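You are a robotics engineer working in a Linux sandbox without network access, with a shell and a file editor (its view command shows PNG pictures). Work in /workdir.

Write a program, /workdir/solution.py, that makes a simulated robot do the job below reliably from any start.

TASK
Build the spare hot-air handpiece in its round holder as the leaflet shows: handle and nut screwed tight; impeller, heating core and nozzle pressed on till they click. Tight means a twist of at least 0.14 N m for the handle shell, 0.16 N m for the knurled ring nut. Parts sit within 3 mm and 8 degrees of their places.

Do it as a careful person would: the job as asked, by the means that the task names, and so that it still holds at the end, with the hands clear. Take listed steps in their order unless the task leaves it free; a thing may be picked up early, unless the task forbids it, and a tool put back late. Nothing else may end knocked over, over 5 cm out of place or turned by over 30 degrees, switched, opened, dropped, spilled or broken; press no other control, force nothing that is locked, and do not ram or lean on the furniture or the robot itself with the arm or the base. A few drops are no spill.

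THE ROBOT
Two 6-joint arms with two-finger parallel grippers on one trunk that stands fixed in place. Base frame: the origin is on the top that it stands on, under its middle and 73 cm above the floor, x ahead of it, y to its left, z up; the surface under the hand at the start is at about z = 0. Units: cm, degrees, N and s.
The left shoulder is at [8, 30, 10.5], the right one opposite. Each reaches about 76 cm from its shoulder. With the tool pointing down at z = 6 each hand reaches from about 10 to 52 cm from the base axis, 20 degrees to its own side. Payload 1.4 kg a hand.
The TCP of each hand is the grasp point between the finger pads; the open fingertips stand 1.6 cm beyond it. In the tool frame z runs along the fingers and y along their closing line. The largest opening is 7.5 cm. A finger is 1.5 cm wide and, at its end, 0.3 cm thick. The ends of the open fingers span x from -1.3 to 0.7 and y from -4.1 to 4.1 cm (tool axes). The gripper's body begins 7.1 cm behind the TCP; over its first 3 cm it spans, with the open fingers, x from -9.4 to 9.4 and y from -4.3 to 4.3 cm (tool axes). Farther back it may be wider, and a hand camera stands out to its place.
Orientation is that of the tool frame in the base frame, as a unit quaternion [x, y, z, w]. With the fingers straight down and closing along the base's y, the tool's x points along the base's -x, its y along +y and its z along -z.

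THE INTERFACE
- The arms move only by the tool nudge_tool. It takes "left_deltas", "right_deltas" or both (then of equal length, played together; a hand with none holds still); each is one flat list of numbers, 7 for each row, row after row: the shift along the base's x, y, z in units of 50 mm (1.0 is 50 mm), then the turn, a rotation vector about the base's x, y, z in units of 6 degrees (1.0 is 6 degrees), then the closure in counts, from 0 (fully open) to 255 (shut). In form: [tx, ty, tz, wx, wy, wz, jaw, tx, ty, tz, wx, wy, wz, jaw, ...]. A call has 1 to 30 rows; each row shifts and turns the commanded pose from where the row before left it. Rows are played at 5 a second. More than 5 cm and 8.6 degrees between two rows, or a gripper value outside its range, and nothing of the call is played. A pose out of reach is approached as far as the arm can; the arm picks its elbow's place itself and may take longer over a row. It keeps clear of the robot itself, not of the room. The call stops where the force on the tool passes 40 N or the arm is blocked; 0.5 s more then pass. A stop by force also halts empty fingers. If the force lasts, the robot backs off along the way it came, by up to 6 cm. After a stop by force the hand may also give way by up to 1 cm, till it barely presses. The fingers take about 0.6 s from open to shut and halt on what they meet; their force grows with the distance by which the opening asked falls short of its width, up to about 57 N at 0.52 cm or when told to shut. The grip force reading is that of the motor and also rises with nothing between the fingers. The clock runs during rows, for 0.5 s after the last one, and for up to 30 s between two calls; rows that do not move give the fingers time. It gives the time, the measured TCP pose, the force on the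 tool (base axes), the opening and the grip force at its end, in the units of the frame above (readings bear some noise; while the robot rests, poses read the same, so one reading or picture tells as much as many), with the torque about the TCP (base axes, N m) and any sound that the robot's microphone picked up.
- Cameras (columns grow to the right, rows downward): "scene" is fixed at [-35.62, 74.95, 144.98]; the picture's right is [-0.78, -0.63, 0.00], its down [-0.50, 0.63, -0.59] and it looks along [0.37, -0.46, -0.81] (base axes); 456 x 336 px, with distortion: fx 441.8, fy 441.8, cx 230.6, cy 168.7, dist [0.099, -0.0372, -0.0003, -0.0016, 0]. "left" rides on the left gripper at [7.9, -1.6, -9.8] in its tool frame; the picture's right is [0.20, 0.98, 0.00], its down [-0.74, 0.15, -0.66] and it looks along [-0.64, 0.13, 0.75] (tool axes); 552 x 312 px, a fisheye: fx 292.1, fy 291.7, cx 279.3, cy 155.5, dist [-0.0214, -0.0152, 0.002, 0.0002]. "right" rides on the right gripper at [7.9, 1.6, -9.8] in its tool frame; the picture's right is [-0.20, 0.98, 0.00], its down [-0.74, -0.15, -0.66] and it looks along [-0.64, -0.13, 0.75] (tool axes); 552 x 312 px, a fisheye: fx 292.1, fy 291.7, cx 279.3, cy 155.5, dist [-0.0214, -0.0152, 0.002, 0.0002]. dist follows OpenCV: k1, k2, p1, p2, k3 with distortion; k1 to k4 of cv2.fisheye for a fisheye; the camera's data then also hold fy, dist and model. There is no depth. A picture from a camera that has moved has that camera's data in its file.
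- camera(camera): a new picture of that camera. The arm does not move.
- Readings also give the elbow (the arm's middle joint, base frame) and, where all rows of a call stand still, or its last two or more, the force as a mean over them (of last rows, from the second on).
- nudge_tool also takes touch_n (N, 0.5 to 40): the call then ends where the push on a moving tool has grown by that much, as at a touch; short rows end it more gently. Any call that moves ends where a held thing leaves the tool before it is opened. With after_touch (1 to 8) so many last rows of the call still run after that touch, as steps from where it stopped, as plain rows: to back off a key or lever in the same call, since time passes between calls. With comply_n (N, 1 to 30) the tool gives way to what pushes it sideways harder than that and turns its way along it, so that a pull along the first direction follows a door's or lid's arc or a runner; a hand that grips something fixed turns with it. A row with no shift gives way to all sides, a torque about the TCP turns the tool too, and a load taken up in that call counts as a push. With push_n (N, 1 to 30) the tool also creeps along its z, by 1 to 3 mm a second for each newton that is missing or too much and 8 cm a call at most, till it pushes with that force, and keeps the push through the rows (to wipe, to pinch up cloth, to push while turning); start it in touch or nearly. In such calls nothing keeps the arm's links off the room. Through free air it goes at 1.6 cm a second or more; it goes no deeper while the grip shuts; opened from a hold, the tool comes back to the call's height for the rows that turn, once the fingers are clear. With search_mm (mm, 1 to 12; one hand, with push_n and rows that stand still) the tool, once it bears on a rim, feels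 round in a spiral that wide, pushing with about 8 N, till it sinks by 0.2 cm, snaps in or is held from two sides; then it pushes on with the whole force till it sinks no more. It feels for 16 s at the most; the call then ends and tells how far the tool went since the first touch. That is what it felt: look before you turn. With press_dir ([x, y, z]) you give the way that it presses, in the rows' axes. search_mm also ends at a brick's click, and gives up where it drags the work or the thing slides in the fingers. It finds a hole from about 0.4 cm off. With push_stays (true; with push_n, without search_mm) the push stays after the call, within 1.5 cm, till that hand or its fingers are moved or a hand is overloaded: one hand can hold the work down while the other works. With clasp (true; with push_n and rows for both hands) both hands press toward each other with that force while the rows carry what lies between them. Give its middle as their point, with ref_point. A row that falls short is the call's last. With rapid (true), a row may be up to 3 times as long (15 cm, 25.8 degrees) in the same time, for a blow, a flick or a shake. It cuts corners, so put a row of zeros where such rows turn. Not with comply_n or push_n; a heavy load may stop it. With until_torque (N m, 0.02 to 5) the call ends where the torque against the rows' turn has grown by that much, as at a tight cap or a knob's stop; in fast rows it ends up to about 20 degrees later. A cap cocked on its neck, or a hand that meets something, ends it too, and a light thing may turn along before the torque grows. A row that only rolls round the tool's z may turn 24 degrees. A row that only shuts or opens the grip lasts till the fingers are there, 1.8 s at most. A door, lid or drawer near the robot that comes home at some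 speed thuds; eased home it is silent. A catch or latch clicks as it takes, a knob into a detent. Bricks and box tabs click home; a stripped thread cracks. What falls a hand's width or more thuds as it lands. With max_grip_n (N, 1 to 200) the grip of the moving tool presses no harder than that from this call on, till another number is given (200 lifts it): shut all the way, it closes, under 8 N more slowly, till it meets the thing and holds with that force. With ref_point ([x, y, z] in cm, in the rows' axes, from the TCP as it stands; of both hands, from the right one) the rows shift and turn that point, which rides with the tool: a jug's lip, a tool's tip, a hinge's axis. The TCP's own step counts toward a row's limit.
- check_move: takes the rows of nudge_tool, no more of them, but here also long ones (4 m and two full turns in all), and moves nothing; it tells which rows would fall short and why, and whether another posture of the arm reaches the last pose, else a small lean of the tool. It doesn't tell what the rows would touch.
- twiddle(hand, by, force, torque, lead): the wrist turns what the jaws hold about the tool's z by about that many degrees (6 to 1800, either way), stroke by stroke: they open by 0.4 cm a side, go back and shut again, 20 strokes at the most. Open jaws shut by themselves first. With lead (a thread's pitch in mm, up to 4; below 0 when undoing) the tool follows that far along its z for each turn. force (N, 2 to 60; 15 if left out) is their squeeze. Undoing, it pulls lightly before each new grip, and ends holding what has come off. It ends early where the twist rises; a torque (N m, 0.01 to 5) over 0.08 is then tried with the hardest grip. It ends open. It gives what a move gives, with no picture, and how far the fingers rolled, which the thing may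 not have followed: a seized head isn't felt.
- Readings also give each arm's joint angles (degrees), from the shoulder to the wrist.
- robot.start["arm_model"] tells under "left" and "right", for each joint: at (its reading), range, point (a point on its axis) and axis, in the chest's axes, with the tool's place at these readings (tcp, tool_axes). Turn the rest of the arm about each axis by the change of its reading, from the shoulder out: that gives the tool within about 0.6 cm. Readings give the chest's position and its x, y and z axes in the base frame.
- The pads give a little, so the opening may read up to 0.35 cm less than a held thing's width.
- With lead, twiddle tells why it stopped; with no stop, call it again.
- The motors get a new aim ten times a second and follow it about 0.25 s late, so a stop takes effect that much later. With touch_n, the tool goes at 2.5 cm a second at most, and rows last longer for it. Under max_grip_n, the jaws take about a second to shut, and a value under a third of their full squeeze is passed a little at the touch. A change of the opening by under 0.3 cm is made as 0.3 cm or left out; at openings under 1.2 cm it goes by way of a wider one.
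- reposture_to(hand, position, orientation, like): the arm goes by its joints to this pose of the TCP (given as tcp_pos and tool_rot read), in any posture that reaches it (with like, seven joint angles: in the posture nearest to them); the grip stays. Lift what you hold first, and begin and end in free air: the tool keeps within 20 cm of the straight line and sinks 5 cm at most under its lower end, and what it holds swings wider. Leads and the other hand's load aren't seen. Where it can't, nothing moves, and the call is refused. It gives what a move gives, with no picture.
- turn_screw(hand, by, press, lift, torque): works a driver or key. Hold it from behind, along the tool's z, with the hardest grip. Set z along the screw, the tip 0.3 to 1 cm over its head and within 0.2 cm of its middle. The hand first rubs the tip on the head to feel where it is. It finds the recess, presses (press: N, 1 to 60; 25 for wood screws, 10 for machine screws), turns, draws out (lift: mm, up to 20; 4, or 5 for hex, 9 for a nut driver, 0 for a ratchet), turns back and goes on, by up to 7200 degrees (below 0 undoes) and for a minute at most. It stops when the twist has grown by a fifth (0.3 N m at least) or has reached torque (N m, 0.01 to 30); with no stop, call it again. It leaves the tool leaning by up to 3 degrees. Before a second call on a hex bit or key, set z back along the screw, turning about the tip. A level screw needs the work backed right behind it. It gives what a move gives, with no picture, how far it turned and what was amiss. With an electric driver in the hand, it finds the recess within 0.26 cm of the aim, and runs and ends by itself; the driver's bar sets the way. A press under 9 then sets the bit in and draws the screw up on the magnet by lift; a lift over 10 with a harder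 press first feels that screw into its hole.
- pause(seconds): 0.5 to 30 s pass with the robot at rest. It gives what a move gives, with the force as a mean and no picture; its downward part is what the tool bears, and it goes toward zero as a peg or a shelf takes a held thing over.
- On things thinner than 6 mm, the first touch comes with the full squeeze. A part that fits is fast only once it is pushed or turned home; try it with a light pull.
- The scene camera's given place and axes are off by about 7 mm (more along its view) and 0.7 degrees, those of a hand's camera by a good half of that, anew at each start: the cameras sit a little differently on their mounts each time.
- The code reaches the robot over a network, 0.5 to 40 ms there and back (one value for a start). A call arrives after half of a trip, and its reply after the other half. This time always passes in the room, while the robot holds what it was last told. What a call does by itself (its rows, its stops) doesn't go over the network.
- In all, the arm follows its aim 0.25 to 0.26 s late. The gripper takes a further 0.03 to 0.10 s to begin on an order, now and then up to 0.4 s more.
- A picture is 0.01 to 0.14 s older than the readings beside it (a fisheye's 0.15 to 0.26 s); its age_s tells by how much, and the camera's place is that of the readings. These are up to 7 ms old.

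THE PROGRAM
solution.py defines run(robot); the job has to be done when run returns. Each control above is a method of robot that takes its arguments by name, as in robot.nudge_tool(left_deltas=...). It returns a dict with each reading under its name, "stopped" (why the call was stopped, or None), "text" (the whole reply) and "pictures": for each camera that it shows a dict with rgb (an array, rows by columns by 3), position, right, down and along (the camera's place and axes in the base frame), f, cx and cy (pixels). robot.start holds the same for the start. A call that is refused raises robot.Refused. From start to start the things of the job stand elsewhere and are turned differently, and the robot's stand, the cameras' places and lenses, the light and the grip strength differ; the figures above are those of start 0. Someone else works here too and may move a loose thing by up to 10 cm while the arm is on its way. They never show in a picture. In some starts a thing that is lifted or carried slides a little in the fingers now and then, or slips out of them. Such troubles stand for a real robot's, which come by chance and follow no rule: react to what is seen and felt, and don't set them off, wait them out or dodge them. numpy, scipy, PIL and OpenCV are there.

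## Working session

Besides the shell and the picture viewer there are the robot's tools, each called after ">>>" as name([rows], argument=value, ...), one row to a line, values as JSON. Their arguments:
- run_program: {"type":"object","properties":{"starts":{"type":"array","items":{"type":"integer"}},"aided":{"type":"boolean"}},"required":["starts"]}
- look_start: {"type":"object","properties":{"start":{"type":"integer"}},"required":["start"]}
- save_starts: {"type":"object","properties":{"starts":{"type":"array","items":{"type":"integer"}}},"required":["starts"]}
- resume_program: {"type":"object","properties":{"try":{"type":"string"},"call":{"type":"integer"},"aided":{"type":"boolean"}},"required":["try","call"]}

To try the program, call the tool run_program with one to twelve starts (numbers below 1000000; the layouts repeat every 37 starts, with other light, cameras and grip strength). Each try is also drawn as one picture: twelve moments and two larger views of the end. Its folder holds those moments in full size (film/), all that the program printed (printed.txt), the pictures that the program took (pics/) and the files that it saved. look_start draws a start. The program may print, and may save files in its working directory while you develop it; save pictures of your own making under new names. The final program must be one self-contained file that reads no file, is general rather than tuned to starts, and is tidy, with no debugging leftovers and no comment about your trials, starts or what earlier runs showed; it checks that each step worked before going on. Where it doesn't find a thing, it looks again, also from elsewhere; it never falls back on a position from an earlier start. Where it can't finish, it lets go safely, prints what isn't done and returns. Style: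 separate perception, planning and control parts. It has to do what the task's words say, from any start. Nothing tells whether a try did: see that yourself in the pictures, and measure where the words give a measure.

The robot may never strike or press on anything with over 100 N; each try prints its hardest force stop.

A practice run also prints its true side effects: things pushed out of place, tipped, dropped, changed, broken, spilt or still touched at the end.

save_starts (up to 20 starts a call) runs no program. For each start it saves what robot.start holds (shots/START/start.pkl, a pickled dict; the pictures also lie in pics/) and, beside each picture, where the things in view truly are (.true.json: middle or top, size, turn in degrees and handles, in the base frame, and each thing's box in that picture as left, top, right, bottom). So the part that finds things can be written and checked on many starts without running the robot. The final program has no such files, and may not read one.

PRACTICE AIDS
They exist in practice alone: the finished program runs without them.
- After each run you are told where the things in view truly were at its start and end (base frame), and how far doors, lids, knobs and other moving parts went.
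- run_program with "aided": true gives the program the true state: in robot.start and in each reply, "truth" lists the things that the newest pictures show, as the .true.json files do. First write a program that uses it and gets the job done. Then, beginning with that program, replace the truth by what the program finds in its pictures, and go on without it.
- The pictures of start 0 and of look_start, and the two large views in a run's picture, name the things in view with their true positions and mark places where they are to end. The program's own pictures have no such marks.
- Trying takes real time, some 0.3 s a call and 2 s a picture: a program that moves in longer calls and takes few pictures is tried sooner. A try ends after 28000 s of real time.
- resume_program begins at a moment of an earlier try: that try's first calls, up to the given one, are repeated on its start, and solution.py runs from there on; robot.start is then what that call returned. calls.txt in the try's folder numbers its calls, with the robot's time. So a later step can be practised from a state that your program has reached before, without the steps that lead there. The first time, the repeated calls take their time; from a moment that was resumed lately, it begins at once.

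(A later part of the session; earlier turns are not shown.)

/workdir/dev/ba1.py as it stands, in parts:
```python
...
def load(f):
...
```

```bash
cd /workdir; cat src/d_planning.py
```

```text
# ======================================================================================================================
# Planning: the leaflet's steps, grips, viewpoints and routes
# ======================================================================================================================

# seat: the height of the part's foot when it is home; mouth: the height at which it begins to slide on or into its guide.
Step = namedtuple("Step", "name guide mouth seat finish")
STEPS = [
    Step("drum", "holder", 2.8, 0.8, "rest"),
    Step("motor", "drum", 2.3, 1.2, "rest"),
    Step("damper", "motor", 5.2, 2.2, "rest"),
    Step("impeller", "motor", 6.4, 5.3, "click"),
    Step("handle", "drum", 4.8, 3.95, "screw"),
    Step("sleeve", "handle", 16.15, 8.6, "rest"),
    Step("trim", "handle", 16.15, 13.6, "rest"),
    Step("core", "handle", 17.05, 16.15, "click"),
    Step("mica", "core", 22.55, 17.15, "rest"),
    Step("barrel", "mica", 22.15, 16.15, "rest"),
    Step("insulator", "barrel", 23.55, 16.35, "rest"),
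    Step("nut", "barrel", 23.55, 14.95, "screw"),
    Step("guard", "barrel", 23.55, 17.65, "rest"),
    Step("nozzle", "barrel", 23.55, 22.35, "click"),
]
# The stretch of each part's height where the pads may take it.
WALLS = {"drum": (0, 3.15), "motor": (0, 3.95), "damper": (0, 2.8), "impeller": (0, 1.4), "handle": (4.8, 12.1),
         "sleeve": (0, 5), "trim": (0, 1.2), "core": (1.1, 6.3), "mica": (0, 5), "barrel": (0.3, 7.4),
         "insulator": (0, 0.8), "nut": (0, 2.45), "guard": (0, 3.2), "nozzle": (0, 1.35)}
SPINS = make_pose(rotation=about(2, np.arange(24) * 15 * DEG))
JOINT_ROOM, FINGER_ROOM, BACK_OFF, HOVER = 4 * DEG, 0.8, 5.0, 1.0

Transfer = namedtuple("Transfer", "cost side grip goal early")


def width_of(name):
    return 2 * SHAPES[name].radius_at(np.mean(WALLS[name]) - 0.1, np.mean(WALLS[name]) + 0.1)


def open_gap(name, room=FINGER_ROOM):
    return min(width_of(name) + 2 * room, OPEN_GAP)


class World:
    """All that the arms must keep clear of: the bench, the fixtures, the loose parts and what is built so far."""

    def __init__(self):
        self.loose, self.built, self.fixtures = {}, {}, []

    @property
    def bodies(self):
        return list(self.built.values()) + list(self.loose.values())

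    @property
    def top(self):
        return max(body.at(body.shape.height)[2] for body in self.built.values())

    def distance(self, points, without=(), extra=()):
        flat = points.reshape(-1, 3)
        distance = flat[:, 2] - 0.05
        x, y, z = flat.T.copy()
        for body in [b for b in self.bodies if b.name not in without] + list(extra):
            middle, reach = body.middle, body.shape.reach + 3
            near = np.flatnonzero(np.abs(z - middle[2]) < reach)
            near = near[np.hypot(x[near] - middle[0], y[near] - middle[1]) < reach]
            distance[near] = np.minimum(distance[near], body.distance(flat[near]))
        for block in self.fixtures:
            distance = np.minimum(distance, block.distance(flat))
        return distance.reshape(points.shape[:-1])


@functools.lru_cache(None)
def hand_skin(side, gap):
    """Points on a hand in tool axes, and the least room that each of them needs."""
    pieces = [(to_world(frame, hull.skin), need) for frame in finger_frames(gap)
              for hull, need in ((FINGER_TIP, 0.12), (FINGER_ROOT, 0.3))]
    pieces += [(hull.skin, 0.7) for hull in (HAND_BODY, HAND_WRIST, CAMERA_STALK, CAMERA_HEAD[side])]
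    return np.vstack([p for p, _ in pieces]), np.concatenate([np.full(len(p), need) for p, need in pieces])


def link_spheres(frames):
    """The middles of spheres (of LINK_RADIUS) along the upper arm, the forearm and the wrist."""
    joints = frames[..., 1:5, :3, 3]
    share = np.linspace(0, 1, 6)[1:, None]
    return np.concatenate([joints[..., i:i + 1, :] * (1 - share) + joints[..., i + 1:i + 2, :] * share for i in range(3)], -2)


def hand_spheres(tools, side):
    y = CAMERA_MOUNT[side][1, 3]
    return to_world(tools, np.array([(-4.4, 0, -18), (-4.4, 0, -13), (8, y, -10.6), (3, 0, -11), (-1, 0, 0)] + [
        (x, s * y, z) for x, y, z in ((-1.5, 2.8, -8), (-7, 2.8, -8), (-2, 3, -3.5), (0, 2, 0)) for s in (1, -1)]))


def arm_spheres(calibration, q):
    frames = calibration.frames(q)
    return np.concatenate([link_spheres(frames), hand_spheres(frames[..., 6, :, :], calibration.side)], -2)


LINK_RADIUS = 3.6


def arms_apart(spheres, other):
    """The room between an arm (many postures) and the spheres of the other arm."""
    squares = (spheres ** 2).sum(-1)[..., None] + (other ** 2).sum(-1) - 2 * spheres @ other.T
    return np.sqrt(np.maximum(squares.min((-1, -2)), 0)) - 2 * LINK_RADIUS


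def posture_cost(calibration, tools):
    """What it costs to hold these tool poses: infinite out of reach, little with all joints far from their ends."""
    q = calibration.solve(tools)
    room = np.minimum(calibration.chain.room(q), 78 * DEG - np.abs(q[..., 4]))
    cost = (np.maximum(16 * DEG - room, 0) / (8 * DEG)) ** 2 + (q[..., 4] / (50 * DEG)) ** 2 + (q[..., 5] / (140 * DEG)) ** 2
    return np.where(room > JOINT_ROOM, cost, np.inf)


def crowding_cost(world, side, tools, gap, without=(), extra=()):
    """What it costs to have the hand at these poses: infinite in touch with something, nothing in the open."""
    points, needs = hand_skin(side, round(gap, 1))
    ratio = np.concatenate([(world.distance(to_world(batch, points), without, extra) / needs).min(-1)
                            for batch in np.array_split(tools, len(tools) // 500 + 1)])
    return np.where(ratio >= 1, np.maximum(3 - ratio, 0) ** 2 * 0.6, np.inf)


def backed_off(tools, distance):
    return shifted(tools, -distance * tools[..., :3, 2])


def on_finger(points, margin):
    """Whether points (tool axes), seen along the closing line, lie within the fingers' outline grown by margin."""
    x, z = points[..., 0], points[..., 2]
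    return (z < 1.56 + margin) & (x < 0.58 + margin) & (x > -0.67 - 0.855 * (1.55 - z) - 1.3 * margin)


@functools.lru_cache(None)
def grips_of(name):
    """Tool poses in the part's frame that pinch its wall, and their costs: less for a longer line of contact."""
    shape, (low, high) = SHAPES[name], WALLS[name]
    wall = np.arange(low + 0.025, high, 0.05)[:, None] * EZ
    wider = [(x * np.sqrt(r * r - width_of(name) ** 2 / 4), 0, h) for h in np.arange(0, shape.height, 0.1)
             for r in [shape.radius_at(h - 0.05, h + 0.05)] if r > width_of(name) / 2 + 0.15 for x in (-1, 0, 1)]
    heights = np.arange(high - 0.6, max(low - 1.0, -0.1), -0.4 if high - low < 3.5 else -0.8)
    grips, costs = [], []
    for pitch, height, depth in itertools.product(np.r_[-120:-40:15, -40:50:10, 50:121:10], heights, (1.25, 0.5)):
        grip = make_pose(rotation=about(1, -pitch * DEG) @ TOOL_DOWN) @ make_pose(-depth * EZ)
        grip = shifted(grip, (height - to_world(grip, FINGER_TIP.corners[:2])[:, 2].min()) * EZ)
        lines = [to_local(grip, wall + error * EX) for error in (-0.15, 0.15)]
        contact = 0.05 * min((on_finger(line, 0) & (line[:, 2] > -1)).sum() for line in lines)
        if contact >= 0.3 and not (wider and on_finger(to_local(grip, np.array(wider)), 0.3).any()):
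            grips.append(grip)
            costs.append(3 * max(1.5 - contact, 0) ** 2 + 0.3 * abs(pitch) / 90)
    return np.array(grips), np.array(costs)


def add_crowding(cost, world, side, tools, gap, **bodies):
    """The cost of each pose that is still possible, with its crowding if that is worse than the crowding so far."""
    crowding = np.full(cost.shape, np.inf)
    possible = np.isfinite(cost)
    if possible.any():
        crowding[possible] = crowding_cost(world, side, tools[possible], gap, **bodies)
    return crowding


def path_cost(world, calibration, mask, stations, **bodies):
    """The cost of passing these (tool poses, opening) stations, for the entries of the mask; no opening: reach only."""
    cost, worst = np.full(mask.shape, np.inf), np.zeros(mask.shape)
    cost[mask] = np.max([posture_cost(calibration, tools[mask]) for tools, _ in stations], 0)
    for tools, gap in stations:
        if gap is not None:
            worst = np.maximum(worst, add_crowding(cost + worst, world, calibration.side, tools, gap, **bodies))
    return cost + worst


def pick_costs(world, calibration, body, mask):
    """For each grip and each spin about the part's axis, the cost of taking the part from, or setting it on, the bench."""
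    tools, gap = body.pose @ SPINS @ grips_of(body.name)[0][:, None], open_gap(body.name)
    mask = mask & (tools[..., 2, 2] < -0.5) & (np.abs(tools[..., 2, 1]) < 0.3)
    stations = [(tools, gap), (backed_off(tools, 2), gap), (backed_off(tools, BACK_OFF), gap), (shifted(tools, 4 * EZ), None)]
    return path_cost(world, calibration, mask, stations, without=[body.name], extra=[body]) + 6 * tools[..., 2, 1] ** 2


def seat_pose(world, step):
    holder = world.built["holder"]
    return shifted(holder.pose, step.seat * EZ)


def place_costs(world, calibration, step, mask):
    """For each grip and spin, the cost of putting the part on the stack, and how far above its seat it is let go."""
    seat, width = seat_pose(world, step), width_of(step.name)
    tools = seat @ SPINS @ grips_of(step.name)[0][:, None]
    above = shifted(tools, (world.top + HOVER - step.seat) * EZ)
    base = path_cost(world, calibration, mask, [(above, width), (shifted(above, 0.7 * EZ), None)], without=[step.name])
    best, early = np.full(mask.shape, np.inf), np.zeros(mask.shape)
    for height in [h for h in (0, 0.3, 0.6, 1.0, 1.5) if h < 0.7 * (step.mouth - step.seat)][:1 if step.finish == "click" else 5]:
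        low, gap = shifted(tools, height * EZ), open_gap(step.name, 0.45)
        stations = [(low, width), (low, gap), (backed_off(low, 2), gap), (backed_off(low, BACK_OFF), gap),
                    (shifted(low, (above - low)[..., :3, 3] / 2), width)]
        cost = 2.5 * height + np.maximum(base, path_cost(world, calibration, mask & np.isfinite(base) & (best > base + 2.5 * height),
                                                         stations, without=[step.name]))
        early, best = np.where(cost < best, height, early), np.minimum(cost, best)
    return best, early


def join(side, name, first, second, keyed, goal, early=None):
    """The cheapest transfer from tables of costs (grip by spin) for its two ends; a keyed part keeps its spin."""
    grips, costs = grips_of(name)
    total = costs[:, None, None] + first[:, :, None] + second[:, None, :]
    if keyed:
        total = np.where(np.eye(len(SPINS), dtype=bool), total, np.inf)
    grip, start, end = np.unravel_index(total.argmin(), total.shape)
    return Transfer(total[grip, start, end], side, SPINS[start] @ grips[grip], goal @ SPINS[(end - start) % len(SPINS)],
                    0.0 if early is None else early[grip, end])


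def plan_transfer(world, calibrations, step):
    """How to bring the step's part to the stack in one grip, if there is a way."""
    body, plans = world.loose[step.name], []
    for side, calibration in calibrations.items():
        picks = pick_costs(world, calibration, body, np.ones((len(grips_of(step.name)[0]), len(SPINS)), bool))
        mask = np.isfinite(picks) if step.name == "drum" else np.isfinite(picks).any(1)[:, None] & np.ones_like(picks, bool)
        if mask.any():
            places, early = place_costs(world, calibration, step, mask)
            plans.append(join(side, step.name, picks, places, step.name == "drum", seat_pose(world, step), early))
    return min(plans, key=lambda plan: plan.cost, default=Transfer(np.inf, *[None] * 4))


def plan_strokes(world, calibrations, body):
    """How to screw a part on: the cost, the arm, and its tool poses in the part's frame from a stroke's start to its end."""
    grips, grip_costs = grips_of(body.name)
    tools, gap, plans = body.pose @ SPINS @ grips[:, None], open_gap(body.name, 0.55), []
    for side, calibration in calibrations.items():
        stations = [(shifted(tools, -0.3 * EZ), gap), (backed_off(tools, 2), gap), (backed_off(tools, BACK_OFF), gap)]
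        costs = path_cost(world, calibration, tools[..., 2, 2] < -0.2, stations, without=[body.name], extra=[body])
        for count in range(3, 10):
            spans = (np.arange(len(SPINS))[:, None] - np.arange(count)) % len(SPINS)
            rolls = np.abs(np.diff(calibration.solve(tools)[..., 5][:, spans], axis=2)).max(2)
            total = np.where(rolls < 1, costs[:, spans].mean(2) + grip_costs[:, None] + 24 / count, np.inf)
            grip, first = np.unravel_index(total.argmin(), total.shape)
            plans.append((total[grip, first], side, SPINS[spans[first]] @ grips[grip]))
    return min(plans, key=lambda plan: plan[0])


def viewpoints(calibration, target, distances, elevations):
    """Reachable tool poses whose camera has the target in the clear part of its picture, with their costs and eyes."""
    grid = np.array(list(itertools.product(np.arange(24) * 15, elevations, np.arange(18) * 20, (-22, 0, 22)))) * DEG
    toward = about(2, grid[:, 0]) @ about(1, np.pi / 2 + grid[:, 1])
    rotation = toward @ about(2, grid[:, 2]) @ about(0, -9 * DEG) @ about(1, grid[:, 3])
    cameras = np.concatenate([make_pose(target - d * toward[:, :, 2], rotation) for d in distances])
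    tools = cameras @ inverse(calibration.mount)
    cost = posture_cost(calibration, tools) + 0.2 * np.tile(grid[:, 3] != 0, len(distances))
    reachable = np.isfinite(cost)
    return tools[reachable], cost[reachable], cameras[reachable, :3, 3]


def room_for(world, calibration, q, gap, other, load=None):
    """The room round an arm in these postures: from the things, from the other arm's spheres, and round its load."""
    frames = calibration.frames(q)
    tools, links = frames[:, 6], link_spheres(frames)
    points = hand_skin(calibration.side, round(gap, 1))[0][::3]
    points = points if load is None else np.vstack([points, load])
    room = np.minimum(world.distance(to_world(tools, points)).min(1), world.distance(links[:, 2:]).min(1) - LINK_RADIUS + 1)
    return np.minimum(room, arms_apart(np.concatenate([links, hand_spheres(tools, calibration.side)], 1), other) - 1)


JOINT_LEVERS = np.array([40, 35, 30, 24, 20, 13.0])


def between(a, b, spacing):
    count = int(np.linalg.norm((b - a) * JOINT_LEVERS) / spacing) + 1
    return a + (b - a) * np.linspace(0, 1, count + 1)[:, None]


def via_postures(calibration, start, goal, count, generator):
    """Postures that a route may pass: the two ends raised and drawn in, and blends of them at carrying height."""
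    share = generator.choice([0.0, 1.0, 0.25, 0.5, 0.75], (count, 1), p=[0.26, 0.26, 0.16, 0.16, 0.16])
    tools = calibration.tool(start + share * (goal - start))
    outward = unit((tools[:, :3, 3] - calibration.chain.base) * (1, 1, 0))
    size = generator.uniform(0.15, 1, (count, 1))
    shift = size * (generator.uniform(-3, 22, (count, 1)) * EZ + generator.uniform(-22, 6, (count, 1)) * outward
                    + generator.normal(0, 4, (count, 1)) * np.cross(EZ, outward))
    lean = turn(size * generator.uniform(-0.2, 0.8, (count, 1)) * np.cross(outward, EZ))
    q = calibration.solve(make_pose(tools[:, :3, 3] + shift, lean @ tools[:, :3, :3]))
    return q[(calibration.chain.room(q) > JOINT_ROOM) & (np.abs(q[:, 4]) < 75 * DEG)]


def plan_route(room, calibration, start, goal):
    """Corners, in joint angles, of a free route; near its ends it may be as close to things as the ends are."""
    ends = np.array([start, goal])
    end_room = np.minimum(room(ends) - 0.25, 2.0)

    def free(q, margin):
        away = np.linalg.norm((q[:, None] - ends) * JOINT_LEVERS, axis=2)
        return room(q) > np.minimum((end_room + 0.12 * away).min(1), margin)

    generator = np.random.default_rng(0)
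    for count, margin in ((0, 2.5), (150, 2.5), (500, 1.5)):
        vias = via_postures(calibration, start, goal, count, generator) if count else ends[:0]
        nodes = np.vstack([ends, vias[free(vias, margin + 0.5)]]) if len(vias) else ends
        lengths = np.linalg.norm((nodes[:, None] - nodes) * JOINT_LEVERS, axis=2) + 4
        passed = set()
        for _ in range(400):
            before = dijkstra(lengths, indices=0, return_predecessors=True)[1]
            if before[1] < 0:
                break
            path = [1]
            while path[0] != 0:
                path.insert(0, before[path[0]])
            for a, b in zip(path, path[1:]):
                if (a, b) not in passed and not free(between(nodes[a], nodes[b], 1.5), margin).all():
                    lengths[a, b] = lengths[b, a] = 0
                    break
                passed.add((a, b))
            else:
                return nodes[path]
    return None


def plan_view(world, calibration, q_now, gap, target, others, hands=(), across=None, distances=(17, 21, 26, 31, 37),
              elevations=(5, 18, 32, 46)):
    """Postures, best first, from which an arm's camera sees the target.

    others are spheres to keep clear of, hands the (tool, opening, side) of a hand that may hide the target,
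    and across is a direction that the line of sight should be square to.
    """
    tools, cost, eyes = viewpoints(calibration, target, distances, elevations)
    sight, q = unit(target - eyes), calibration.solve(tools)
    cost = cost + np.linalg.norm(target - eyes, axis=1) / 7 + np.linalg.norm((q - q_now) * JOINT_LEVERS, axis=1) / 100
    if across is not None:
        cost = cost + 7 * (sight @ unit(across)) ** 2
    order = np.argsort(cost)[:1500]
    order = order[room_for(world, calibration, q[order], gap, others) > 3.2][:60]
    ring = target + 1.2 * np.vstack([heading(np.arange(6) * np.pi / 3) + h * EZ for h in (-0.5, 0.5)])
    for i in order:
        hidden = hand_hides(tools[i], gap, eyes[i], ring, 0.1)
        for tool, opening, side in hands:
            hidden |= hand_hides(tool, opening, eyes[i], ring, 0.1, side)
        cost[i] += 6 * hidden.mean()
    return q[order[np.argsort(cost[order])]]


def parked(calibration):
    """The posture of an arm that is not needed: drawn in, high, and turned a little outward."""
    outward = np.sign(calibration.chain.base[1]) * 20 * DEG
    return calibration.solve(make_pose(calibration.chain.base + 21 * heading(outward) + 20 * EZ,
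                                       about(2, outward) @ about(1, -22 * DEG) @ TOOL_DOWN))
```

```bash
cd /workdir; cat src/e_control.py src/f_job.py; cat dev/lib.py dev/aid.py dev/mk.py dev/m0.py dev/m1.py
```

```text
# ======================================================================================================================
# Control: the arms, and the job done with them
# ======================================================================================================================

class Setback(Exception):
    """A move or a step did not turn out as planned."""


class Arm:
    """One arm: its newest readings, and moves that aim at true poses."""

    BACKLASH = np.array([0.12, 0, 0, 0.05, 0.04, 0]) * DEG

    def __init__(self, rig, side):
        self.rig, self.side = rig, side
        chain = Chain(rig.robot.start["arm_model"][side], np.array([0, 0, rig.robot.start["chest position"][2]]))
        self.chain, self.calibration = chain, Calibration(chain, side)
        self.motors, self.slack, self.jaw = None, np.zeros(6), 0.0
        self.held = self.grip = None

    def read(self, reply):
        rotation = Rotation.from_quat(reply[self.side + "_tool_rot"]).as_matrix()
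        self.reading = make_pose(reply[self.side + "_tcp_pos"], rotation)
        self.passes(self.chain.solve(self.reading))
        self.gap = reply[self.side + "_finger_gap"]
        self.force, self.torque = (np.array(reply[self.side + key]) for key in ("_contact_force", "_wrist_torque"))

    def passes(self, motors):
        """The joints trail their motors by the backlash, on the side that they came from."""
        if self.motors is not None:
            self.slack = np.clip(self.slack - (motors - self.motors), -self.BACKLASH, self.BACKLASH)
        self.motors = motors

    @property
    def q(self):
        return self.motors + self.slack

    @property
    def tool(self):
        return self.calibration.tool(self.q)

    def play(self, postures, rests=0, **options):
        """Plays one row for each posture, then so many rows at rest. The rows count from the present reading."""
        poses = [self.reading] + list(self.chain.tool(np.reshape(postures, (-1, 6))))
        twists = [twist_between(a, b) for a, b in zip(poses, poses[1:])] + [np.zeros(6)] * rests
        for first in range(0, len(twists), 30):
            rows = [float(x) for twist in twists[first:first + 30] for x in (*twist[:3] / 5, *twist[3:] / (6 * DEG), self.jaw)]
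            for posture in postures[first:first + 30][:-1]:
                self.passes(posture)
            reply = self.rig.call("nudge_tool", **{self.side + "_deltas": rows}, **options)
            if reply["stopped"]:
                break
        return reply

    def follow(self, corners, speed=1.0):
        """Moves through these postures in free air, starting and ending gently."""
        dense = np.vstack([between(a, b, 0.3) for a, b in zip([self.motors] + list(corners[1:-1]), corners[1:])])
        tools = self.chain.tool(dense)
        turns = np.linalg.norm(tools[1:, :3, :3] - tools[:-1, :3, :3], axis=(1, 2)) / np.sqrt(2)
        steps = np.maximum(np.linalg.norm(np.diff(tools[:, :3, 3], axis=0), axis=1) / 4.0, turns / (7.5 * DEG))
        length = np.r_[0, np.cumsum(steps + 1e-6)] / speed
        count = int(length[-1]) + 3
        pace = np.minimum(np.minimum(np.arange(count), np.arange(count)[::-1]) + 1, 3)
        stations = np.cumsum(pace) / pace.sum() * length[-1]
        reply = self.play(np.stack([np.interp(stations, length, joint) for joint in dense.T], 1))
        if reply["stopped"]:
            raise Setback(f"the {self.side} arm was stopped on its way: {reply['stopped']}")

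    def slide(self, tool, step=1.5, **options):
        """Moves the tool straight to a true pose, by at most step a row."""
        start = self.tool
        twist = twist_between(start, tool)
        count = int(max(np.linalg.norm(twist[:3]) / step, np.linalg.norm(twist[3:]) / (5 * DEG))) + 1
        poses = np.array([nudged(start, twist * (i + 1) / count) for i in range(count)])
        postures = self.calibration.solve(poses) - self.calibration.solve(start) + self.motors
        if self.chain.room(postures[-1]) < min(0.5 * DEG, self.chain.room(self.motors)):
            raise Setback(f"a pose is out of the {self.side} arm's reach")
        return self.play(postures, **options)

    def settle(self, tool, tolerance=0.1, point=np.zeros(3), tries=8):
        """Corrects the pose until a point (tool axes) is within the tolerance of its place; height counts half."""
        for _ in range(tries):
            now = self.tool
            miss = (to_world(tool, point) - to_world(now, point))[0] * (1, 1, 0.5)
            if np.linalg.norm(miss) < tolerance and np.linalg.norm(twist_between(now, tool)[3:]) < 0.5 * DEG + 4 * DEG * tolerance:
                return True
            if self.slide(tool)["stopped"]:
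                break
        return False

    def open_to(self, gap):
        self.jaw = float(np.clip(255 * (1 - gap / OPEN_GAP), 0, 255))
        return self.play([], rests=2)

    def shut(self, force):
        self.jaw = 255.0
        return self.play([], rests=4, max_grip_n=force)


class Rig:
    """The robot: its two arms, their cameras, and the calls that reach it."""

    def __init__(self, robot):
        self.robot = robot
        self.arms = {side: Arm(self, side) for side in SIDES}
        for arm in self.arms.values():
            arm.read(robot.start)
        self.calibrations = {side: arm.calibration for side, arm in self.arms.items()}

    def call(self, control, **arguments):
        reply = getattr(self.robot, control)(**arguments)
        for arm in self.arms.values():
            arm.read(reply)
        return reply

    def other(self, arm):
        return self.arms[SIDES[arm.side == SIDES[0]]]

    def picture(self, arm):
        other = self.other(arm)
        data = self.robot.camera(camera=arm.side)["pictures"][arm.side]
        return Picture(data, arm.calibration, arm.gap, arm.slack, (other.calibration, other.q, other.gap))


GRIP_FORCE = {"drum": 25, "motor": 25, "damper": 15, "impeller": 40, "handle": 40, "sleeve": 15, "trim": 20, "core": 45,
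              "mica": 15, "barrel": 25, "insulator": 15, "nut": 25, "guard": 20, "nozzle": 45}


class Job:
    """The steps of the leaflet, each done by sight and checked."""

    def __init__(self, robot):
        self.rig, self.world = Rig(robot), World()
        self.arms = self.rig.arms

    def note(self, *words):
        pass

    def travel(self, arm, goal):
        other = self.rig.other(arm)
        spheres = arm_spheres(other.calibration, other.q)
        load = None if arm.held is None else to_world(inverse(arm.grip), arm.held.shape.skin())
        corners = plan_route(lambda q: room_for(self.world, arm.calibration, q, arm.gap, spheres, load),
                             arm.calibration, arm.q, goal)
        if corners is None:
            raise Setback(f"there is no free way for the {arm.side} arm")
        arm.follow(corners)

    def park(self, arm):
        goal = parked(arm.calibration)
        if np.abs(arm.q - goal).max() > 3 * DEG:
            self.travel(arm, goal)

    def take(self, arm, body, grip):
        arm.open_to(open_gap(body.name))
        self.travel(arm, arm.calibration.solve(backed_off(body.pose @ grip, BACK_OFF)))
        picture = self.rig.picture(arm)
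        before = body.pose
        body.expect([0.3, 0.3, 0.03], [0.3 * DEG, 0.3 * DEG, 5 * DEG], 5 * DEG if body.name == "drum" else 1e-3)
        adjust([picture], [body], [b for b in self.world.bodies if b is not body], play=1.5)
        self.note("take", body.name, picture, body, twist_between(before, body.pose))
        seen = arm.tool @ inverse(picture.tool) @ body.pose
        tool = seen @ grip
        arm.slide(backed_off(tool, 1.8), touch_n=10)
        arm.settle(backed_off(tool, 1.6), 0.15)
        arm.slide(backed_off(tool, 0.3), 0.5, touch_n=10)
        arm.settle(tool, 0.06)
        arm.shut(GRIP_FORCE[body.name])
        in_hand = inverse(arm.tool) @ seen
        in_hand[:3, :3] = swing(in_hand[:3, 2], unit(in_hand[:3, 2] * (1, 0, 1))) @ in_hand[:3, :3]
        in_hand[1, 3] = 0
        arm.held, arm.grip = self.world.loose.pop(body.name), inverse(in_hand)
        self.note("gripped", arm.gap, width_of(body.name), twist_between(tool, arm.tool))
        arm.slide(shifted(arm.tool, 3.5 * EZ), 1.0)

    def watch(self, arm, tools, target):
        """Brings the other hand's camera to where it sees the target from the side while the arm works there."""
        watcher = self.rig.other(arm)
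        spheres = np.vstack([arm_spheres(arm.calibration, arm.calibration.solve(tool)) for tool in tools])
        eye = (tools[0] @ arm.calibration.mount)[:3, 3]
        views = plan_view(self.world, watcher.calibration, watcher.q, watcher.gap, target, spheres,
                          [(tools[0], arm.gap, arm.side)], (target - eye) * (1, 1, 0))
        self.travel(watcher, views[0])

    def measure(self, arm, step):
        """Finds the held part and the stack in both cameras. Gives the guide's pose as the arm's readings would have it."""
        pictures = [self.rig.picture(arm), self.rig.picture(self.rig.other(arm))]
        own, part, built = pictures[0], arm.held, self.world.built
        part.pose = own.tool @ inverse(arm.grip)
        part.expect([0.15, 0.03, 0.15], [0.7 * DEG, 3 * DEG, 0.7 * DEG], 2 * DEG if part.name == "drum" else 1e-3,
                    own.tool[:3, :3], own.tool[:3, 3], own)
        adjust(pictures, [part] + list(built.values())[1:], [built["holder"]] + list(self.world.loose.values()), play=2)
        arm.grip = inverse(part.pose) @ own.tool
        self.note("measure", part.name, pictures, part, built[step.guide])
        return arm.tool @ inverse(own.tool) @ built[step.guide].pose

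    def aim(self, arm, step, guide, height):
        """The tool pose that has the held part's foot at this height on the guide's axis."""
        now = arm.tool @ inverse(arm.grip)
        rotation = guide[:3, :3] if step.name == "drum" else swing(now[:3, 2], guide[:3, 2]) @ now[:3, :3]
        return make_pose(guide[:3, 3] + guide[:3, 2] * (height - guide[2, 3]) / guide[2, 2], rotation) @ arm.grip

    def bring(self, arm, step, plan):
        hover = self.world.top + HOVER
        tools = [shifted(plan.goal, (h - step.seat) * EZ) @ arm.grip for h in (step.mouth + 0.4, hover, step.seat)]
        self.travel(arm, arm.calibration.solve(tools[1]))
        self.watch(arm, tools + [backed_off(tools[2], BACK_OFF)], self.world.built["holder"].at(step.mouth + 0.2))
        guide = self.measure(arm, step)
        foot = inverse(arm.grip)[:3, 3]
        arm.settle(self.aim(arm, step, guide, hover - 0.2), 0.1, foot)
        arm.slide(self.aim(arm, step, guide, step.mouth + 0.6), 0.6, touch_n=8)
        arm.settle(self.aim(arm, step, guide, step.mouth + 0.4), 0.06, foot)
        guide = self.measure(arm, step)
        arm.settle(self.aim(arm, step, guide, step.mouth + 0.25), 0.04, foot)
        return guide

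    def release(self, arm, room=0.45):
        part = arm.held
        part.pose = arm.tool @ inverse(arm.grip)
        arm.open_to(open_gap(part.name, room))
        arm.held = None
        arm.slide(backed_off(arm.tool, BACK_OFF), 1.0)
        return part
import glob, pickle, sys
for _f in sorted(glob.glob('/workdir/src/[a-e]_*.py')): exec(compile(open(_f).read(),_f,'exec'))
np.set_printoptions(precision=2,suppress=True,linewidth=200)
LONG={'drum':'blower drum','motor':'blower motor','damper':'yellow damper ring','impeller':'white impeller','handle':'handle shell','sleeve':'blue grip sleeve','trim':'red trim ring','core':'ceramic heating core','mica':'mica sleeve','barrel':'steel barrel','insulator':'orange insulating ring','nut':'knurled ring nut','guard':'perforated heat guard','nozzle':'brass nozzle'}
SHORT={v:k for k,v in LONG.items()}
def truth_pose(t):
    y,ti=np.radians([t['yaw'],t['tilt']]); c=np.array(t['centre'],float)
    if t['tilt']<45: R=about(2,y-np.pi/2)
    else: R=about(2,y)@about(1,ti)
    if t['name']=='blower drum': c=c-R[:,0]
    return make_pose(c-R[:,2]*t['size'][2]/2,R)
def grid(ims,nc):
    h=max(i.shape[0] for i in ims); w=max(i.shape[1] for i in ims)
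    ims=[np.pad(i,((0,h-i.shape[0]),(0,w-i.shape[1]),(0,0))) for i in ims]
    while len(ims)%nc: ims.append(np.zeros_like(ims[0]))
    return np.vstack([np.hstack(ims[i:i+nc]) for i in range(0,len(ims),nc)])
def draw(pic,bodies,sc=1.5,around=None,size=300,half=None,gamma=0.75,text=None,others=()):
    if around is None: M=np.array([[-sc,0,551*sc],[0,-sc,311*sc]]); wh=(int(552*sc),int(312*sc))
    else:
        uv=pic.project(around); sc=size/2/(half*292/np.linalg.norm(around-pic.eye)); M=np.array([[-sc,0,uv[0]*sc+size/2],[0,-sc,uv[1]*sc+size/2]]); wh=(size,size)
    im=cv2.warpAffine((255*(pic.rgb[...,::-1]/255.)**gamma).astype('u1'),M,wh,flags=cv2.INTER_CUBIC)
    for k,o in enumerate(outlines_of([pic],bodies,others)):
        col=(255,0,255) if o.body is bodies[0] else (255,255,0)
        for u in o.place()[1]: cv2.circle(im,tuple(((M[:,:2]@u+M[:,2])*16).astype(int)),12,col,-1,cv2.LINE_AA,4)
    if text: cv2.putText(im,text,(3,14),0,0.5,(0,255,255),1)
    return im
def include(f):
    exec(compile(open('/workdir/dev/'+f).read().split("\nif __name__")[0],f,'exec'),globals())
def plot(series,w=500,h=220,title='',x=None):
    im=np.full((h,w,3),255,'u1'); S=[np.asarray(s,float) for s in series]
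    lo=min(np.nanmin(s) for s in S); hi=max(np.nanmax(s) for s in S)+1e-9
    cols=[(0,0,220),(0,150,0),(220,0,0),(0,150,200),(150,0,150),(100,100,100)]
    Y=lambda v:h-10-(v-lo)/(hi-lo)*(h-30)
    cv2.line(im,(0,int(Y(0))),(w,int(Y(0))),(200,200,200))
    for s,c in zip(S,cols*3):
        xx=np.arange(len(s)) if x is None else np.asarray(x)
        P=np.c_[5+(xx-xx.min())/(np.ptp(xx)+1e-9)*(w-10),Y(s)]
        cv2.polylines(im,[(P*16).astype('i4')],False,c,1,cv2.LINE_AA,4)
    cv2.putText(im,'%s [%.2f, %.2f]'%(title,lo,hi),(3,13),0,0.45,(0,0,0),1); return im

import pickle, time
np.set_printoptions(precision=2,suppress=True,linewidth=220)
#LIB
LOG=open('log.txt','w')
def log(*a):
    print(*a,file=LOG,flush=True)
def fmt(x):
    if isinstance(x,np.ndarray) and x.shape==(6,): return str(x*np.r_[[10]*3,[1/DEG]*3])
    if isinstance(x,float): return '%.2f'%x
    return str(x)
class Spy:
    def __init__(s,robot): s.r=robot; s.start=robot.start; s.Refused=robot.Refused; s.truth={}; s.n=0; s.upd(robot.start); s.last=robot.start
    def upd(s,r):
        for t in r.get('truth') or []: s.truth[SHORT.get(t['name'],t['name'])]=t
        s.seen=[SHORT.get(t['name']) for t in r.get('truth') or []]
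    def __getattr__(s,k):
        def f(**kw):
            r=getattr(s.r,k)(**kw); s.n+=1; s.upd(r)
            if k!='camera':
                s.last=r
                extra=[l for l in r['text'].split('\n') if not l.startswith(('t:','left_','right_','chest','left joints allow','right joints allow','stops so far')) and l.strip()]
                if extra or r['stopped']: log('   [call %d %s]'%(s.n,k),{a:b for a,b in kw.items() if 'deltas' not in a},'STOP:',r['stopped'],'|',' / '.join(extra)[:400])
            return r
        return f
NPIC=[0]
def note(self,kind,*w):
    spy=self.rig.robot
    def tr(b):
        t=spy.truth.get(b.name)
        if t is None or b.name not in spy.seen: return b.name+' (no truth)'
        T=truth_pose(t); m=T[:3,3]+T[:3,2]*b.shape.height/2
        return '%s est %s tilt %.1f err %s mm tilt_true %s'%(b.name,b.foot,angle_between(b.axis,EZ)/DEG,(b.middle-m)*10,t['tilt'])
    head='%d t=%.0f %s'%(spy.n,spy.last['t'],kind)
    if kind=='take':
        n,p,b,tw=w; log(head,tr(b),'moved',fmt(tw),'play',fmt(p.play),'sup %.2f'%Outline(p,b).support())
        cv2.imwrite('v%03d_take_%s.jpg'%(spy.n,n),draw(p,[b],around=b.middle,half=b.shape.reach*1.5,size=400))
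    elif kind=='measure':
        n,ps,b,g=w; log(head,tr(b),'|',tr(g),'| rel',to_local(g.pose,b.foot)*10,'ang %.1f'%(angle_between(b.axis,g.axis)/DEG),'play',fmt(ps[0].play),fmt(ps[1].play))
        B=[b]+[x for x in self.world.built.values() if x is not b]
        cv2.imwrite('v%03d_meas_%s.jpg'%(spy.n,n),np.hstack([draw(p,bb,around=b.foot,half=4.5,size=400) for p in ps for bb in (B,[])]))
    else: log(head,*[fmt(x) for x in w])
Job.note=note
def fixtures(W,hy,xl=50.5):
    for x,y in ((xl,hy-2),(39.7,hy-51)):
        R=about(1,27*DEG); W.fixtures.append(Block(make_pose(np.array([x,y,0])+R@[5,0,15],R),(5,21,15)))
    W.fixtures.append(Block(make_pose((26.5,hy-40.5,0.9)),(4,5,.9)))
    for y in (30,-30): W.fixtures.append(Block(make_pose((6,y,4)),(4.5,4.5,4)))
    W.fixtures.append(Block(make_pose((-1,0,40)),(4,4,40)))
def save_state(job,name):
    st=dict(loose={n:b.pose for n,b in job.world.loose.items()},built={n:b.pose for n,b in job.world.built.items()},
      arms={s:(a.calibration.values,a.jaw,a.slack,a.held and a.held.name,a.grip) for s,a in job.arms.items()},fix=[(f.pose,f.half) for f in job.world.fixtures])
    pickle.dump(st,open('state_%s.pkl'%name,'wb')); log('== state',name,'call',job.rig.robot.n)
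def load_state(job,st):
    job.world.loose={n:Body(n,np.array(p)) for n,p in st['loose'].items()}
    job.world.built={}
    for n,p in st['built'].items(): add_built(job,Body(n,np.array(p)))
    job.world.fixtures=[Block(np.array(p),h) for p,h in st['fix']]
    for s,(v,jaw,slack,held,grip) in st['arms'].items():
        a=job.arms[s]; a.calibration.values=np.array(v); a.jaw=jaw; a.slack=np.array(slack)
        if held: a.grip=np.array(grip); a.held=Body(held,a.tool@inverse(a.grip))
def add_built(job,b):
    job.world.built[b.name]=b
    if b.name!='holder':
        step=[s for s in STEPS if s.name==b.name][0]
        b.expect([.04,.04,.05],(1.5 if b.name in('drum','motor') else 0.5)*DEG,parent=job.world.built[step.guide])
# usage: mk.py main.py [state.pkl]  -> builds solution.py for development
import sys,glob,pickle,numpy as np
src=''.join(open(f).read() for f in sorted(glob.glob('/workdir/src/[a-f]_*.py')))
lib=open('/workdir/dev/lib.py').read(); lib=lib[lib.index('LONG='):lib.index('def include')]
aid=open('/workdir/dev/aid.py').read().replace('#LIB',lib)
def plain(x):
    if isinstance(x,np.ndarray): return x.tolist()
    if isinstance(x,dict): return {k:plain(v) for k,v in x.items()}
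    if isinstance(x,(list,tuple)): return [plain(v) for v in x]
    if isinstance(x,np.generic): return x.item()
    return x
st='STATE=%r\n'%(plain(pickle.load(open(sys.argv[2],'rb'))) if len(sys.argv)>2 else None)
open('/workdir/solution.py','w').write(src+aid+st+open(sys.argv[1]).read())
def height(arm): return (arm.tool@inverse(arm.grip))[2,3]
def probe(job,arm,step,guide,to,dz=0.3,fmax=10):
    h=height(arm)
    for _ in range(40):
        h=max(h-dz,to); now=arm.tool; aim=job.aim(arm,step,guide,height(arm)-dz)
        r=arm.slide(aim,rests=3)
        foot=(arm.tool@inverse(arm.grip))
        log('    want %.2f foot z %.2f lat %s F %s T %s gap %.2f'%(h,foot[2,3],to_local(guide,foot[:3,3])[:2]*10,arm.force,arm.torque,arm.gap))
        if abs(arm.force[2])>fmax or r['stopped'] or foot[2,3]<to+0.05: break
        h=max(h,to+1e-3)
def check(job,arm,name):
    ps=[job.rig.picture(arm),job.rig.picture(job.rig.other(arm))]; b=job.world.built[name]
    adjust(ps,list(job.world.built.values())[1:],[job.world.built['holder']]+list(job.world.loose.values()),play=2)
    job.note('measure',name+'_done',ps,b,job.world.built[[s.guide for s in STEPS if s.name==name][0]])

def look(job,arm,name):
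    job.rig.picture(job.rig.other(arm)); t=job.rig.robot.truth
    return '%s %s yaw %s tilt %s | drum %s yaw %s tilt %s'%(name,t[name]['centre'],t[name]['yaw'],t[name]['tilt'],t['drum']['centre'],t['drum']['yaw'],t['drum']['tilt'])
def ratchet(job,name,forces,lim=0.25):
    b=job.world.built[name]
    cost,side,tools=plan_strokes(job.world,job.rig.calibrations,b); arm=job.arms[side]; tools=b.pose@tools
    log('STROKES',cost,side,len(tools),tools[0][:3,2],tools[0][:3,3])
    job.watch(arm,[tools[0],tools[len(tools)//2],tools[-1],backed_off(tools[0],5)],b.at(0.5))
    arm.open_to(open_gap(name,0.55))
    job.travel(arm,arm.calibration.solve(backed_off(tools[0],BACK_OFF)))
    arm.slide(tools[0]); 
    def arc(t0,ang,dz,**kw):
        n=int(abs(ang)/7.5+.99); c=make_pose(b.foot); now=arm.tool
        P=np.array([shifted(c@make_pose(rotation=about(2,ang*DEG*(i+1)/n))@inverse(c)@now,dz*(i+1)/n*EZ) for i in range(n)])
        return arm.play(arm.calibration.solve(P)-arm.calibration.solve(now)+arm.motors,**kw)
    span=15*(len(tools)-1)
    for k,force in enumerate(forces):
        arm.settle(tools[0],0.08); arm.shut(force)
        for part in range(3):
            t0=arm.tool; r=arc(t0,-span/3,-0.05,rests=3)
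            log('  stroke',k,part,'turned %.1f'%(twist_between(t0,arm.tool)[5]/DEG),'F',arm.force,'T',arm.torque,'grip',force,r[side+'_grasp_force'],look(job,arm,name))
            if abs(arm.torque[2])>lim: break
        arm.open_to(open_gap(name,0.55))
        if part<2: break
        arc(None,azimuth(tools[0][:3,1]@about(2,azimuth(arm.tool[:3,1])))/DEG,0)
def height(arm): return (arm.tool@inverse(arm.grip))[2,3]
def probe(job,arm,step,guide,to,dz=0.3,fmax=10):
    h=height(arm)
    for _ in range(40):
        h=max(h-dz,to); now=arm.tool; aim=job.aim(arm,step,guide,height(arm)-dz)
        r=arm.slide(aim,rests=3)
        foot=(arm.tool@inverse(arm.grip))
        log('    want %.2f foot z %.2f lat %s F %s T %s gap %.2f'%(h,foot[2,3],to_local(guide,foot[:3,3])[:2]*10,arm.force,arm.torque,arm.gap))
        if abs(arm.force[2])>fmax or r['stopped'] or foot[2,3]<to+0.05: break
        h=max(h,to+1e-3)
def check(job,arm,name):
    ps=[job.rig.picture(arm),job.rig.picture(job.rig.other(arm))]; b=job.world.built[name]
    adjust(ps,list(job.world.built.values())[1:],[job.world.built['holder']]+list(job.world.loose.values()),play=2)
    job.note('measure',name+'_done',ps,b,job.world.built[[s.guide for s in STEPS if s.name==name][0]])

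def look(job,arm,name):
    job.rig.picture(job.rig.other(arm)); t=job.rig.robot.truth
    return '%s %s yaw %s tilt %s | drum %s yaw %s tilt %s'%(name,t[name]['centre'],t[name]['yaw'],t[name]['tilt'],t['drum']['centre'],t['drum']['yaw'],t['drum']['tilt'])
def ratchet(job,name,forces,lim=0.25):
    b=job.world.built[name]
    cost,side,tools=plan_strokes(job.world,job.rig.calibrations,b); arm=job.arms[side]; tools=b.pose@tools
    log('STROKES',cost,side,len(tools),tools[0][:3,2],tools[0][:3,3])
    job.watch(arm,[tools[0],tools[len(tools)//2],tools[-1],backed_off(tools[0],5)],b.at(0.5))
    arm.open_to(open_gap(name,0.55))
    job.travel(arm,arm.calibration.solve(backed_off(tools[0],BACK_OFF)))
    arm.slide(tools[0]); 
    def arc(t0,ang,dz,**kw):
        n=int(abs(ang)/7.5+.99); c=make_pose(b.foot); now=arm.tool
        P=np.array([shifted(c@make_pose(rotation=about(2,ang*DEG*(i+1)/n))@inverse(c)@now,dz*(i+1)/n*EZ) for i in range(n)])
        return arm.play(arm.calibration.solve(P)-arm.calibration.solve(now)+arm.motors,**kw)
    span=15*(len(tools)-1)
    for k,force in enumerate(forces):
        arm.settle(tools[0],0.08); arm.shut(force)
        for part in range(3):
            t0=arm.tool; r=arc(t0,-span/3,-0.05,rests=3)
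            log('  stroke',k,part,'turned %.1f'%(twist_between(t0,arm.tool)[5]/DEG),'F',arm.force,'T',arm.torque,'grip',force,r[side+'_grasp_force'],look(job,arm,name))
            if abs(arm.torque[2])>lim: break
        arm.open_to(open_gap(name,0.55))
        if part<2: break
        arc(None,azimuth(tools[0][:3,1]@about(2,azimuth(arm.tool[:3,1])))/DEG,0)
def run(robot):
    job=Job(Spy(robot)); load_state(job,STATE)
    for n,z in (('drum',0.8),('handle',3.85)):
        b=job.world.built[n]; b.pose=make_pose((32.98,3.97,z),about(2,np.pi)); add_built(job,b)
    arm=job.arms['left']; arm.open_to(4.6); arm.slide(backed_off(arm.tool,5))
    job.park(arm)
    ratchet(job,'handle',[8,12,20,25,32,40,60],5)
```

```bash
cd /workdir; tail -3 runs/014_start1/calls.txt; head -3 runs/014_start1/calls.txt; ls runs/013_start1 | head -50; grep -c . runs/013_start1/calls.txt; cat dev/p1.py; python3 -c "
import pickle,numpy as np
np.set_printoptions(precision=2,suppress=True)
s=pickle.load(open('runs/013_start1/state_handle.pkl','rb'))
for k,v in s['loose'].items(): print(k,v[:3,3],v[:3,2])
for k,v in s['built'].items(): print(k,v[:3,3],v[:3,2])
"
```

```text
485 629.5 s camera
486 630.7 s nudge_tool
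487 634.6 s nudge_tool
1 6.9 s nudge_tool
2 8.0 s nudge_tool
3 12.5 s nudge_tool
calls.txt
film
film.png
log.txt
pics
printed.txt
solution.py
state_handle.pkl
state_over_handle.pkl
v004_take_handle.jpg
v021_meas_handle.jpg
v033_meas_handle.jpg
v059_meas_handle_done.jpg
397
exec(open('/workdir/dev/lib.py').read())
import json,time,os
HY={}
def world_of(k):
    st=pickle.load(open(f'shots/{k}/start.pkl','rb')); T={}
    for f in glob.glob(f'shots/{k}/pics/*.true.json'):
        for t in json.load(open(f))['things']: T[t['name']]=t
    W=World()
    for n,t in T.items():
        if n in SHORT: W.loose[SHORT[n]]=Body(SHORT[n],truth_pose(t))
    hy=T['scrap tray']['centre'][1]+40.5 if 'scrap tray' in T else T['leaflet']['centre'][1]+51 if 'leaflet' in T else None
    return st,W,T,hy
def add_fixtures(W,hy,xl=50.5):
    for x,y in ((xl,hy-2),(39.7,hy-51)):
        R=about(1,27*DEG); W.fixtures.append(Block(make_pose(np.array([x,y,0])+R@[5,0,15],R),(5,21,15)))
    W.fixtures.append(Block(make_pose((26.5,hy-40.5,0.9)),(4,5,.9)))
    for y in (30,-30): W.fixtures.append(Block(make_pose((6,y,4)),(4.5,4.5,4)))
    W.fixtures.append(Block(make_pose((-1,0,40)),(4,4,40)))
if __name__=='__main__':
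  for k in map(int,sys.argv[1:]):
    st,W,T,hy=world_of(k)
    if hy is None: print(k,'?'); continue
    W.built['holder']=Body('holder',make_pose((33,hy,0),about(2,np.pi))); add_fixtures(W,hy)
    cal={s:Calibration(Chain(st['arm_model'][s],np.array([0,0,10.5])),s) for s in SIDES}
    out=[];t=time.time()
    for step in STEPS:
        if step.name in W.loose:
            p=plan_transfer(W,cal,step)
            if np.isfinite(p.cost):
                z=p.grip[:3,2]; b=np.degrees(np.arctan2(np.hypot(z[0],z[1]),-z[2]))*-np.sign(p.grip[2,0])
                out.append('%s:%.1f%s b%.0f h%.1f%s'%(step.name[:3],p.cost,p.side[0],b,p.grip[2,3],' e%.1f'%p.early if p.early else ''))
            else: out.append(step.name.upper()+str(W.loose[step.name].middle[:2].round()))
            del W.loose[step.name]
        W.built[step.name]=Body(step.name,seat_pose(W,step))
    print(k,'hy %.0f t%.0f'%(hy,time.time()-t),' | '.join(out))
sleeve [39.14 26.57  0.  ] [-0.  0.  1.]
trim [46.09 10.61  0.01] [-0.  0.  1.]
mica [28.75 11.51 -0.01] [-0.  0.  1.]
barrel [ 34.39 -15.01  -0.02] [-0.  0.  1.]
insulator [34.92 -7.26  0.01] [-0. -0.  1.]
guard [ 12.75 -12.26   0.01] [-0. -0.  1.]
core [40.88  9.8   1.06] [ 0.03  1.   -0.07]
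nut [ 42.05 -16.07   0.04] [-0. -0.  1.]
nozzle [ 19.29 -18.65   1.89] [ 0.84  0.36 -0.42]
holder [33.01  3.99  0.  ] [0. 0. 1.]
drum [33.    3.93  0.65] [ 0.04 -0.01  1.  ]
motor [32.97  4.    1.17] [0.02 0.03 1.  ]
damper [32.99  4.04  2.17] [0.02 0.03 1.  ]
impeller [33.04  4.14  5.27] [0.02 0.03 1.  ]
handle [33.15  3.9   4.12] [ 0.03 -0.01  1.  ]
```

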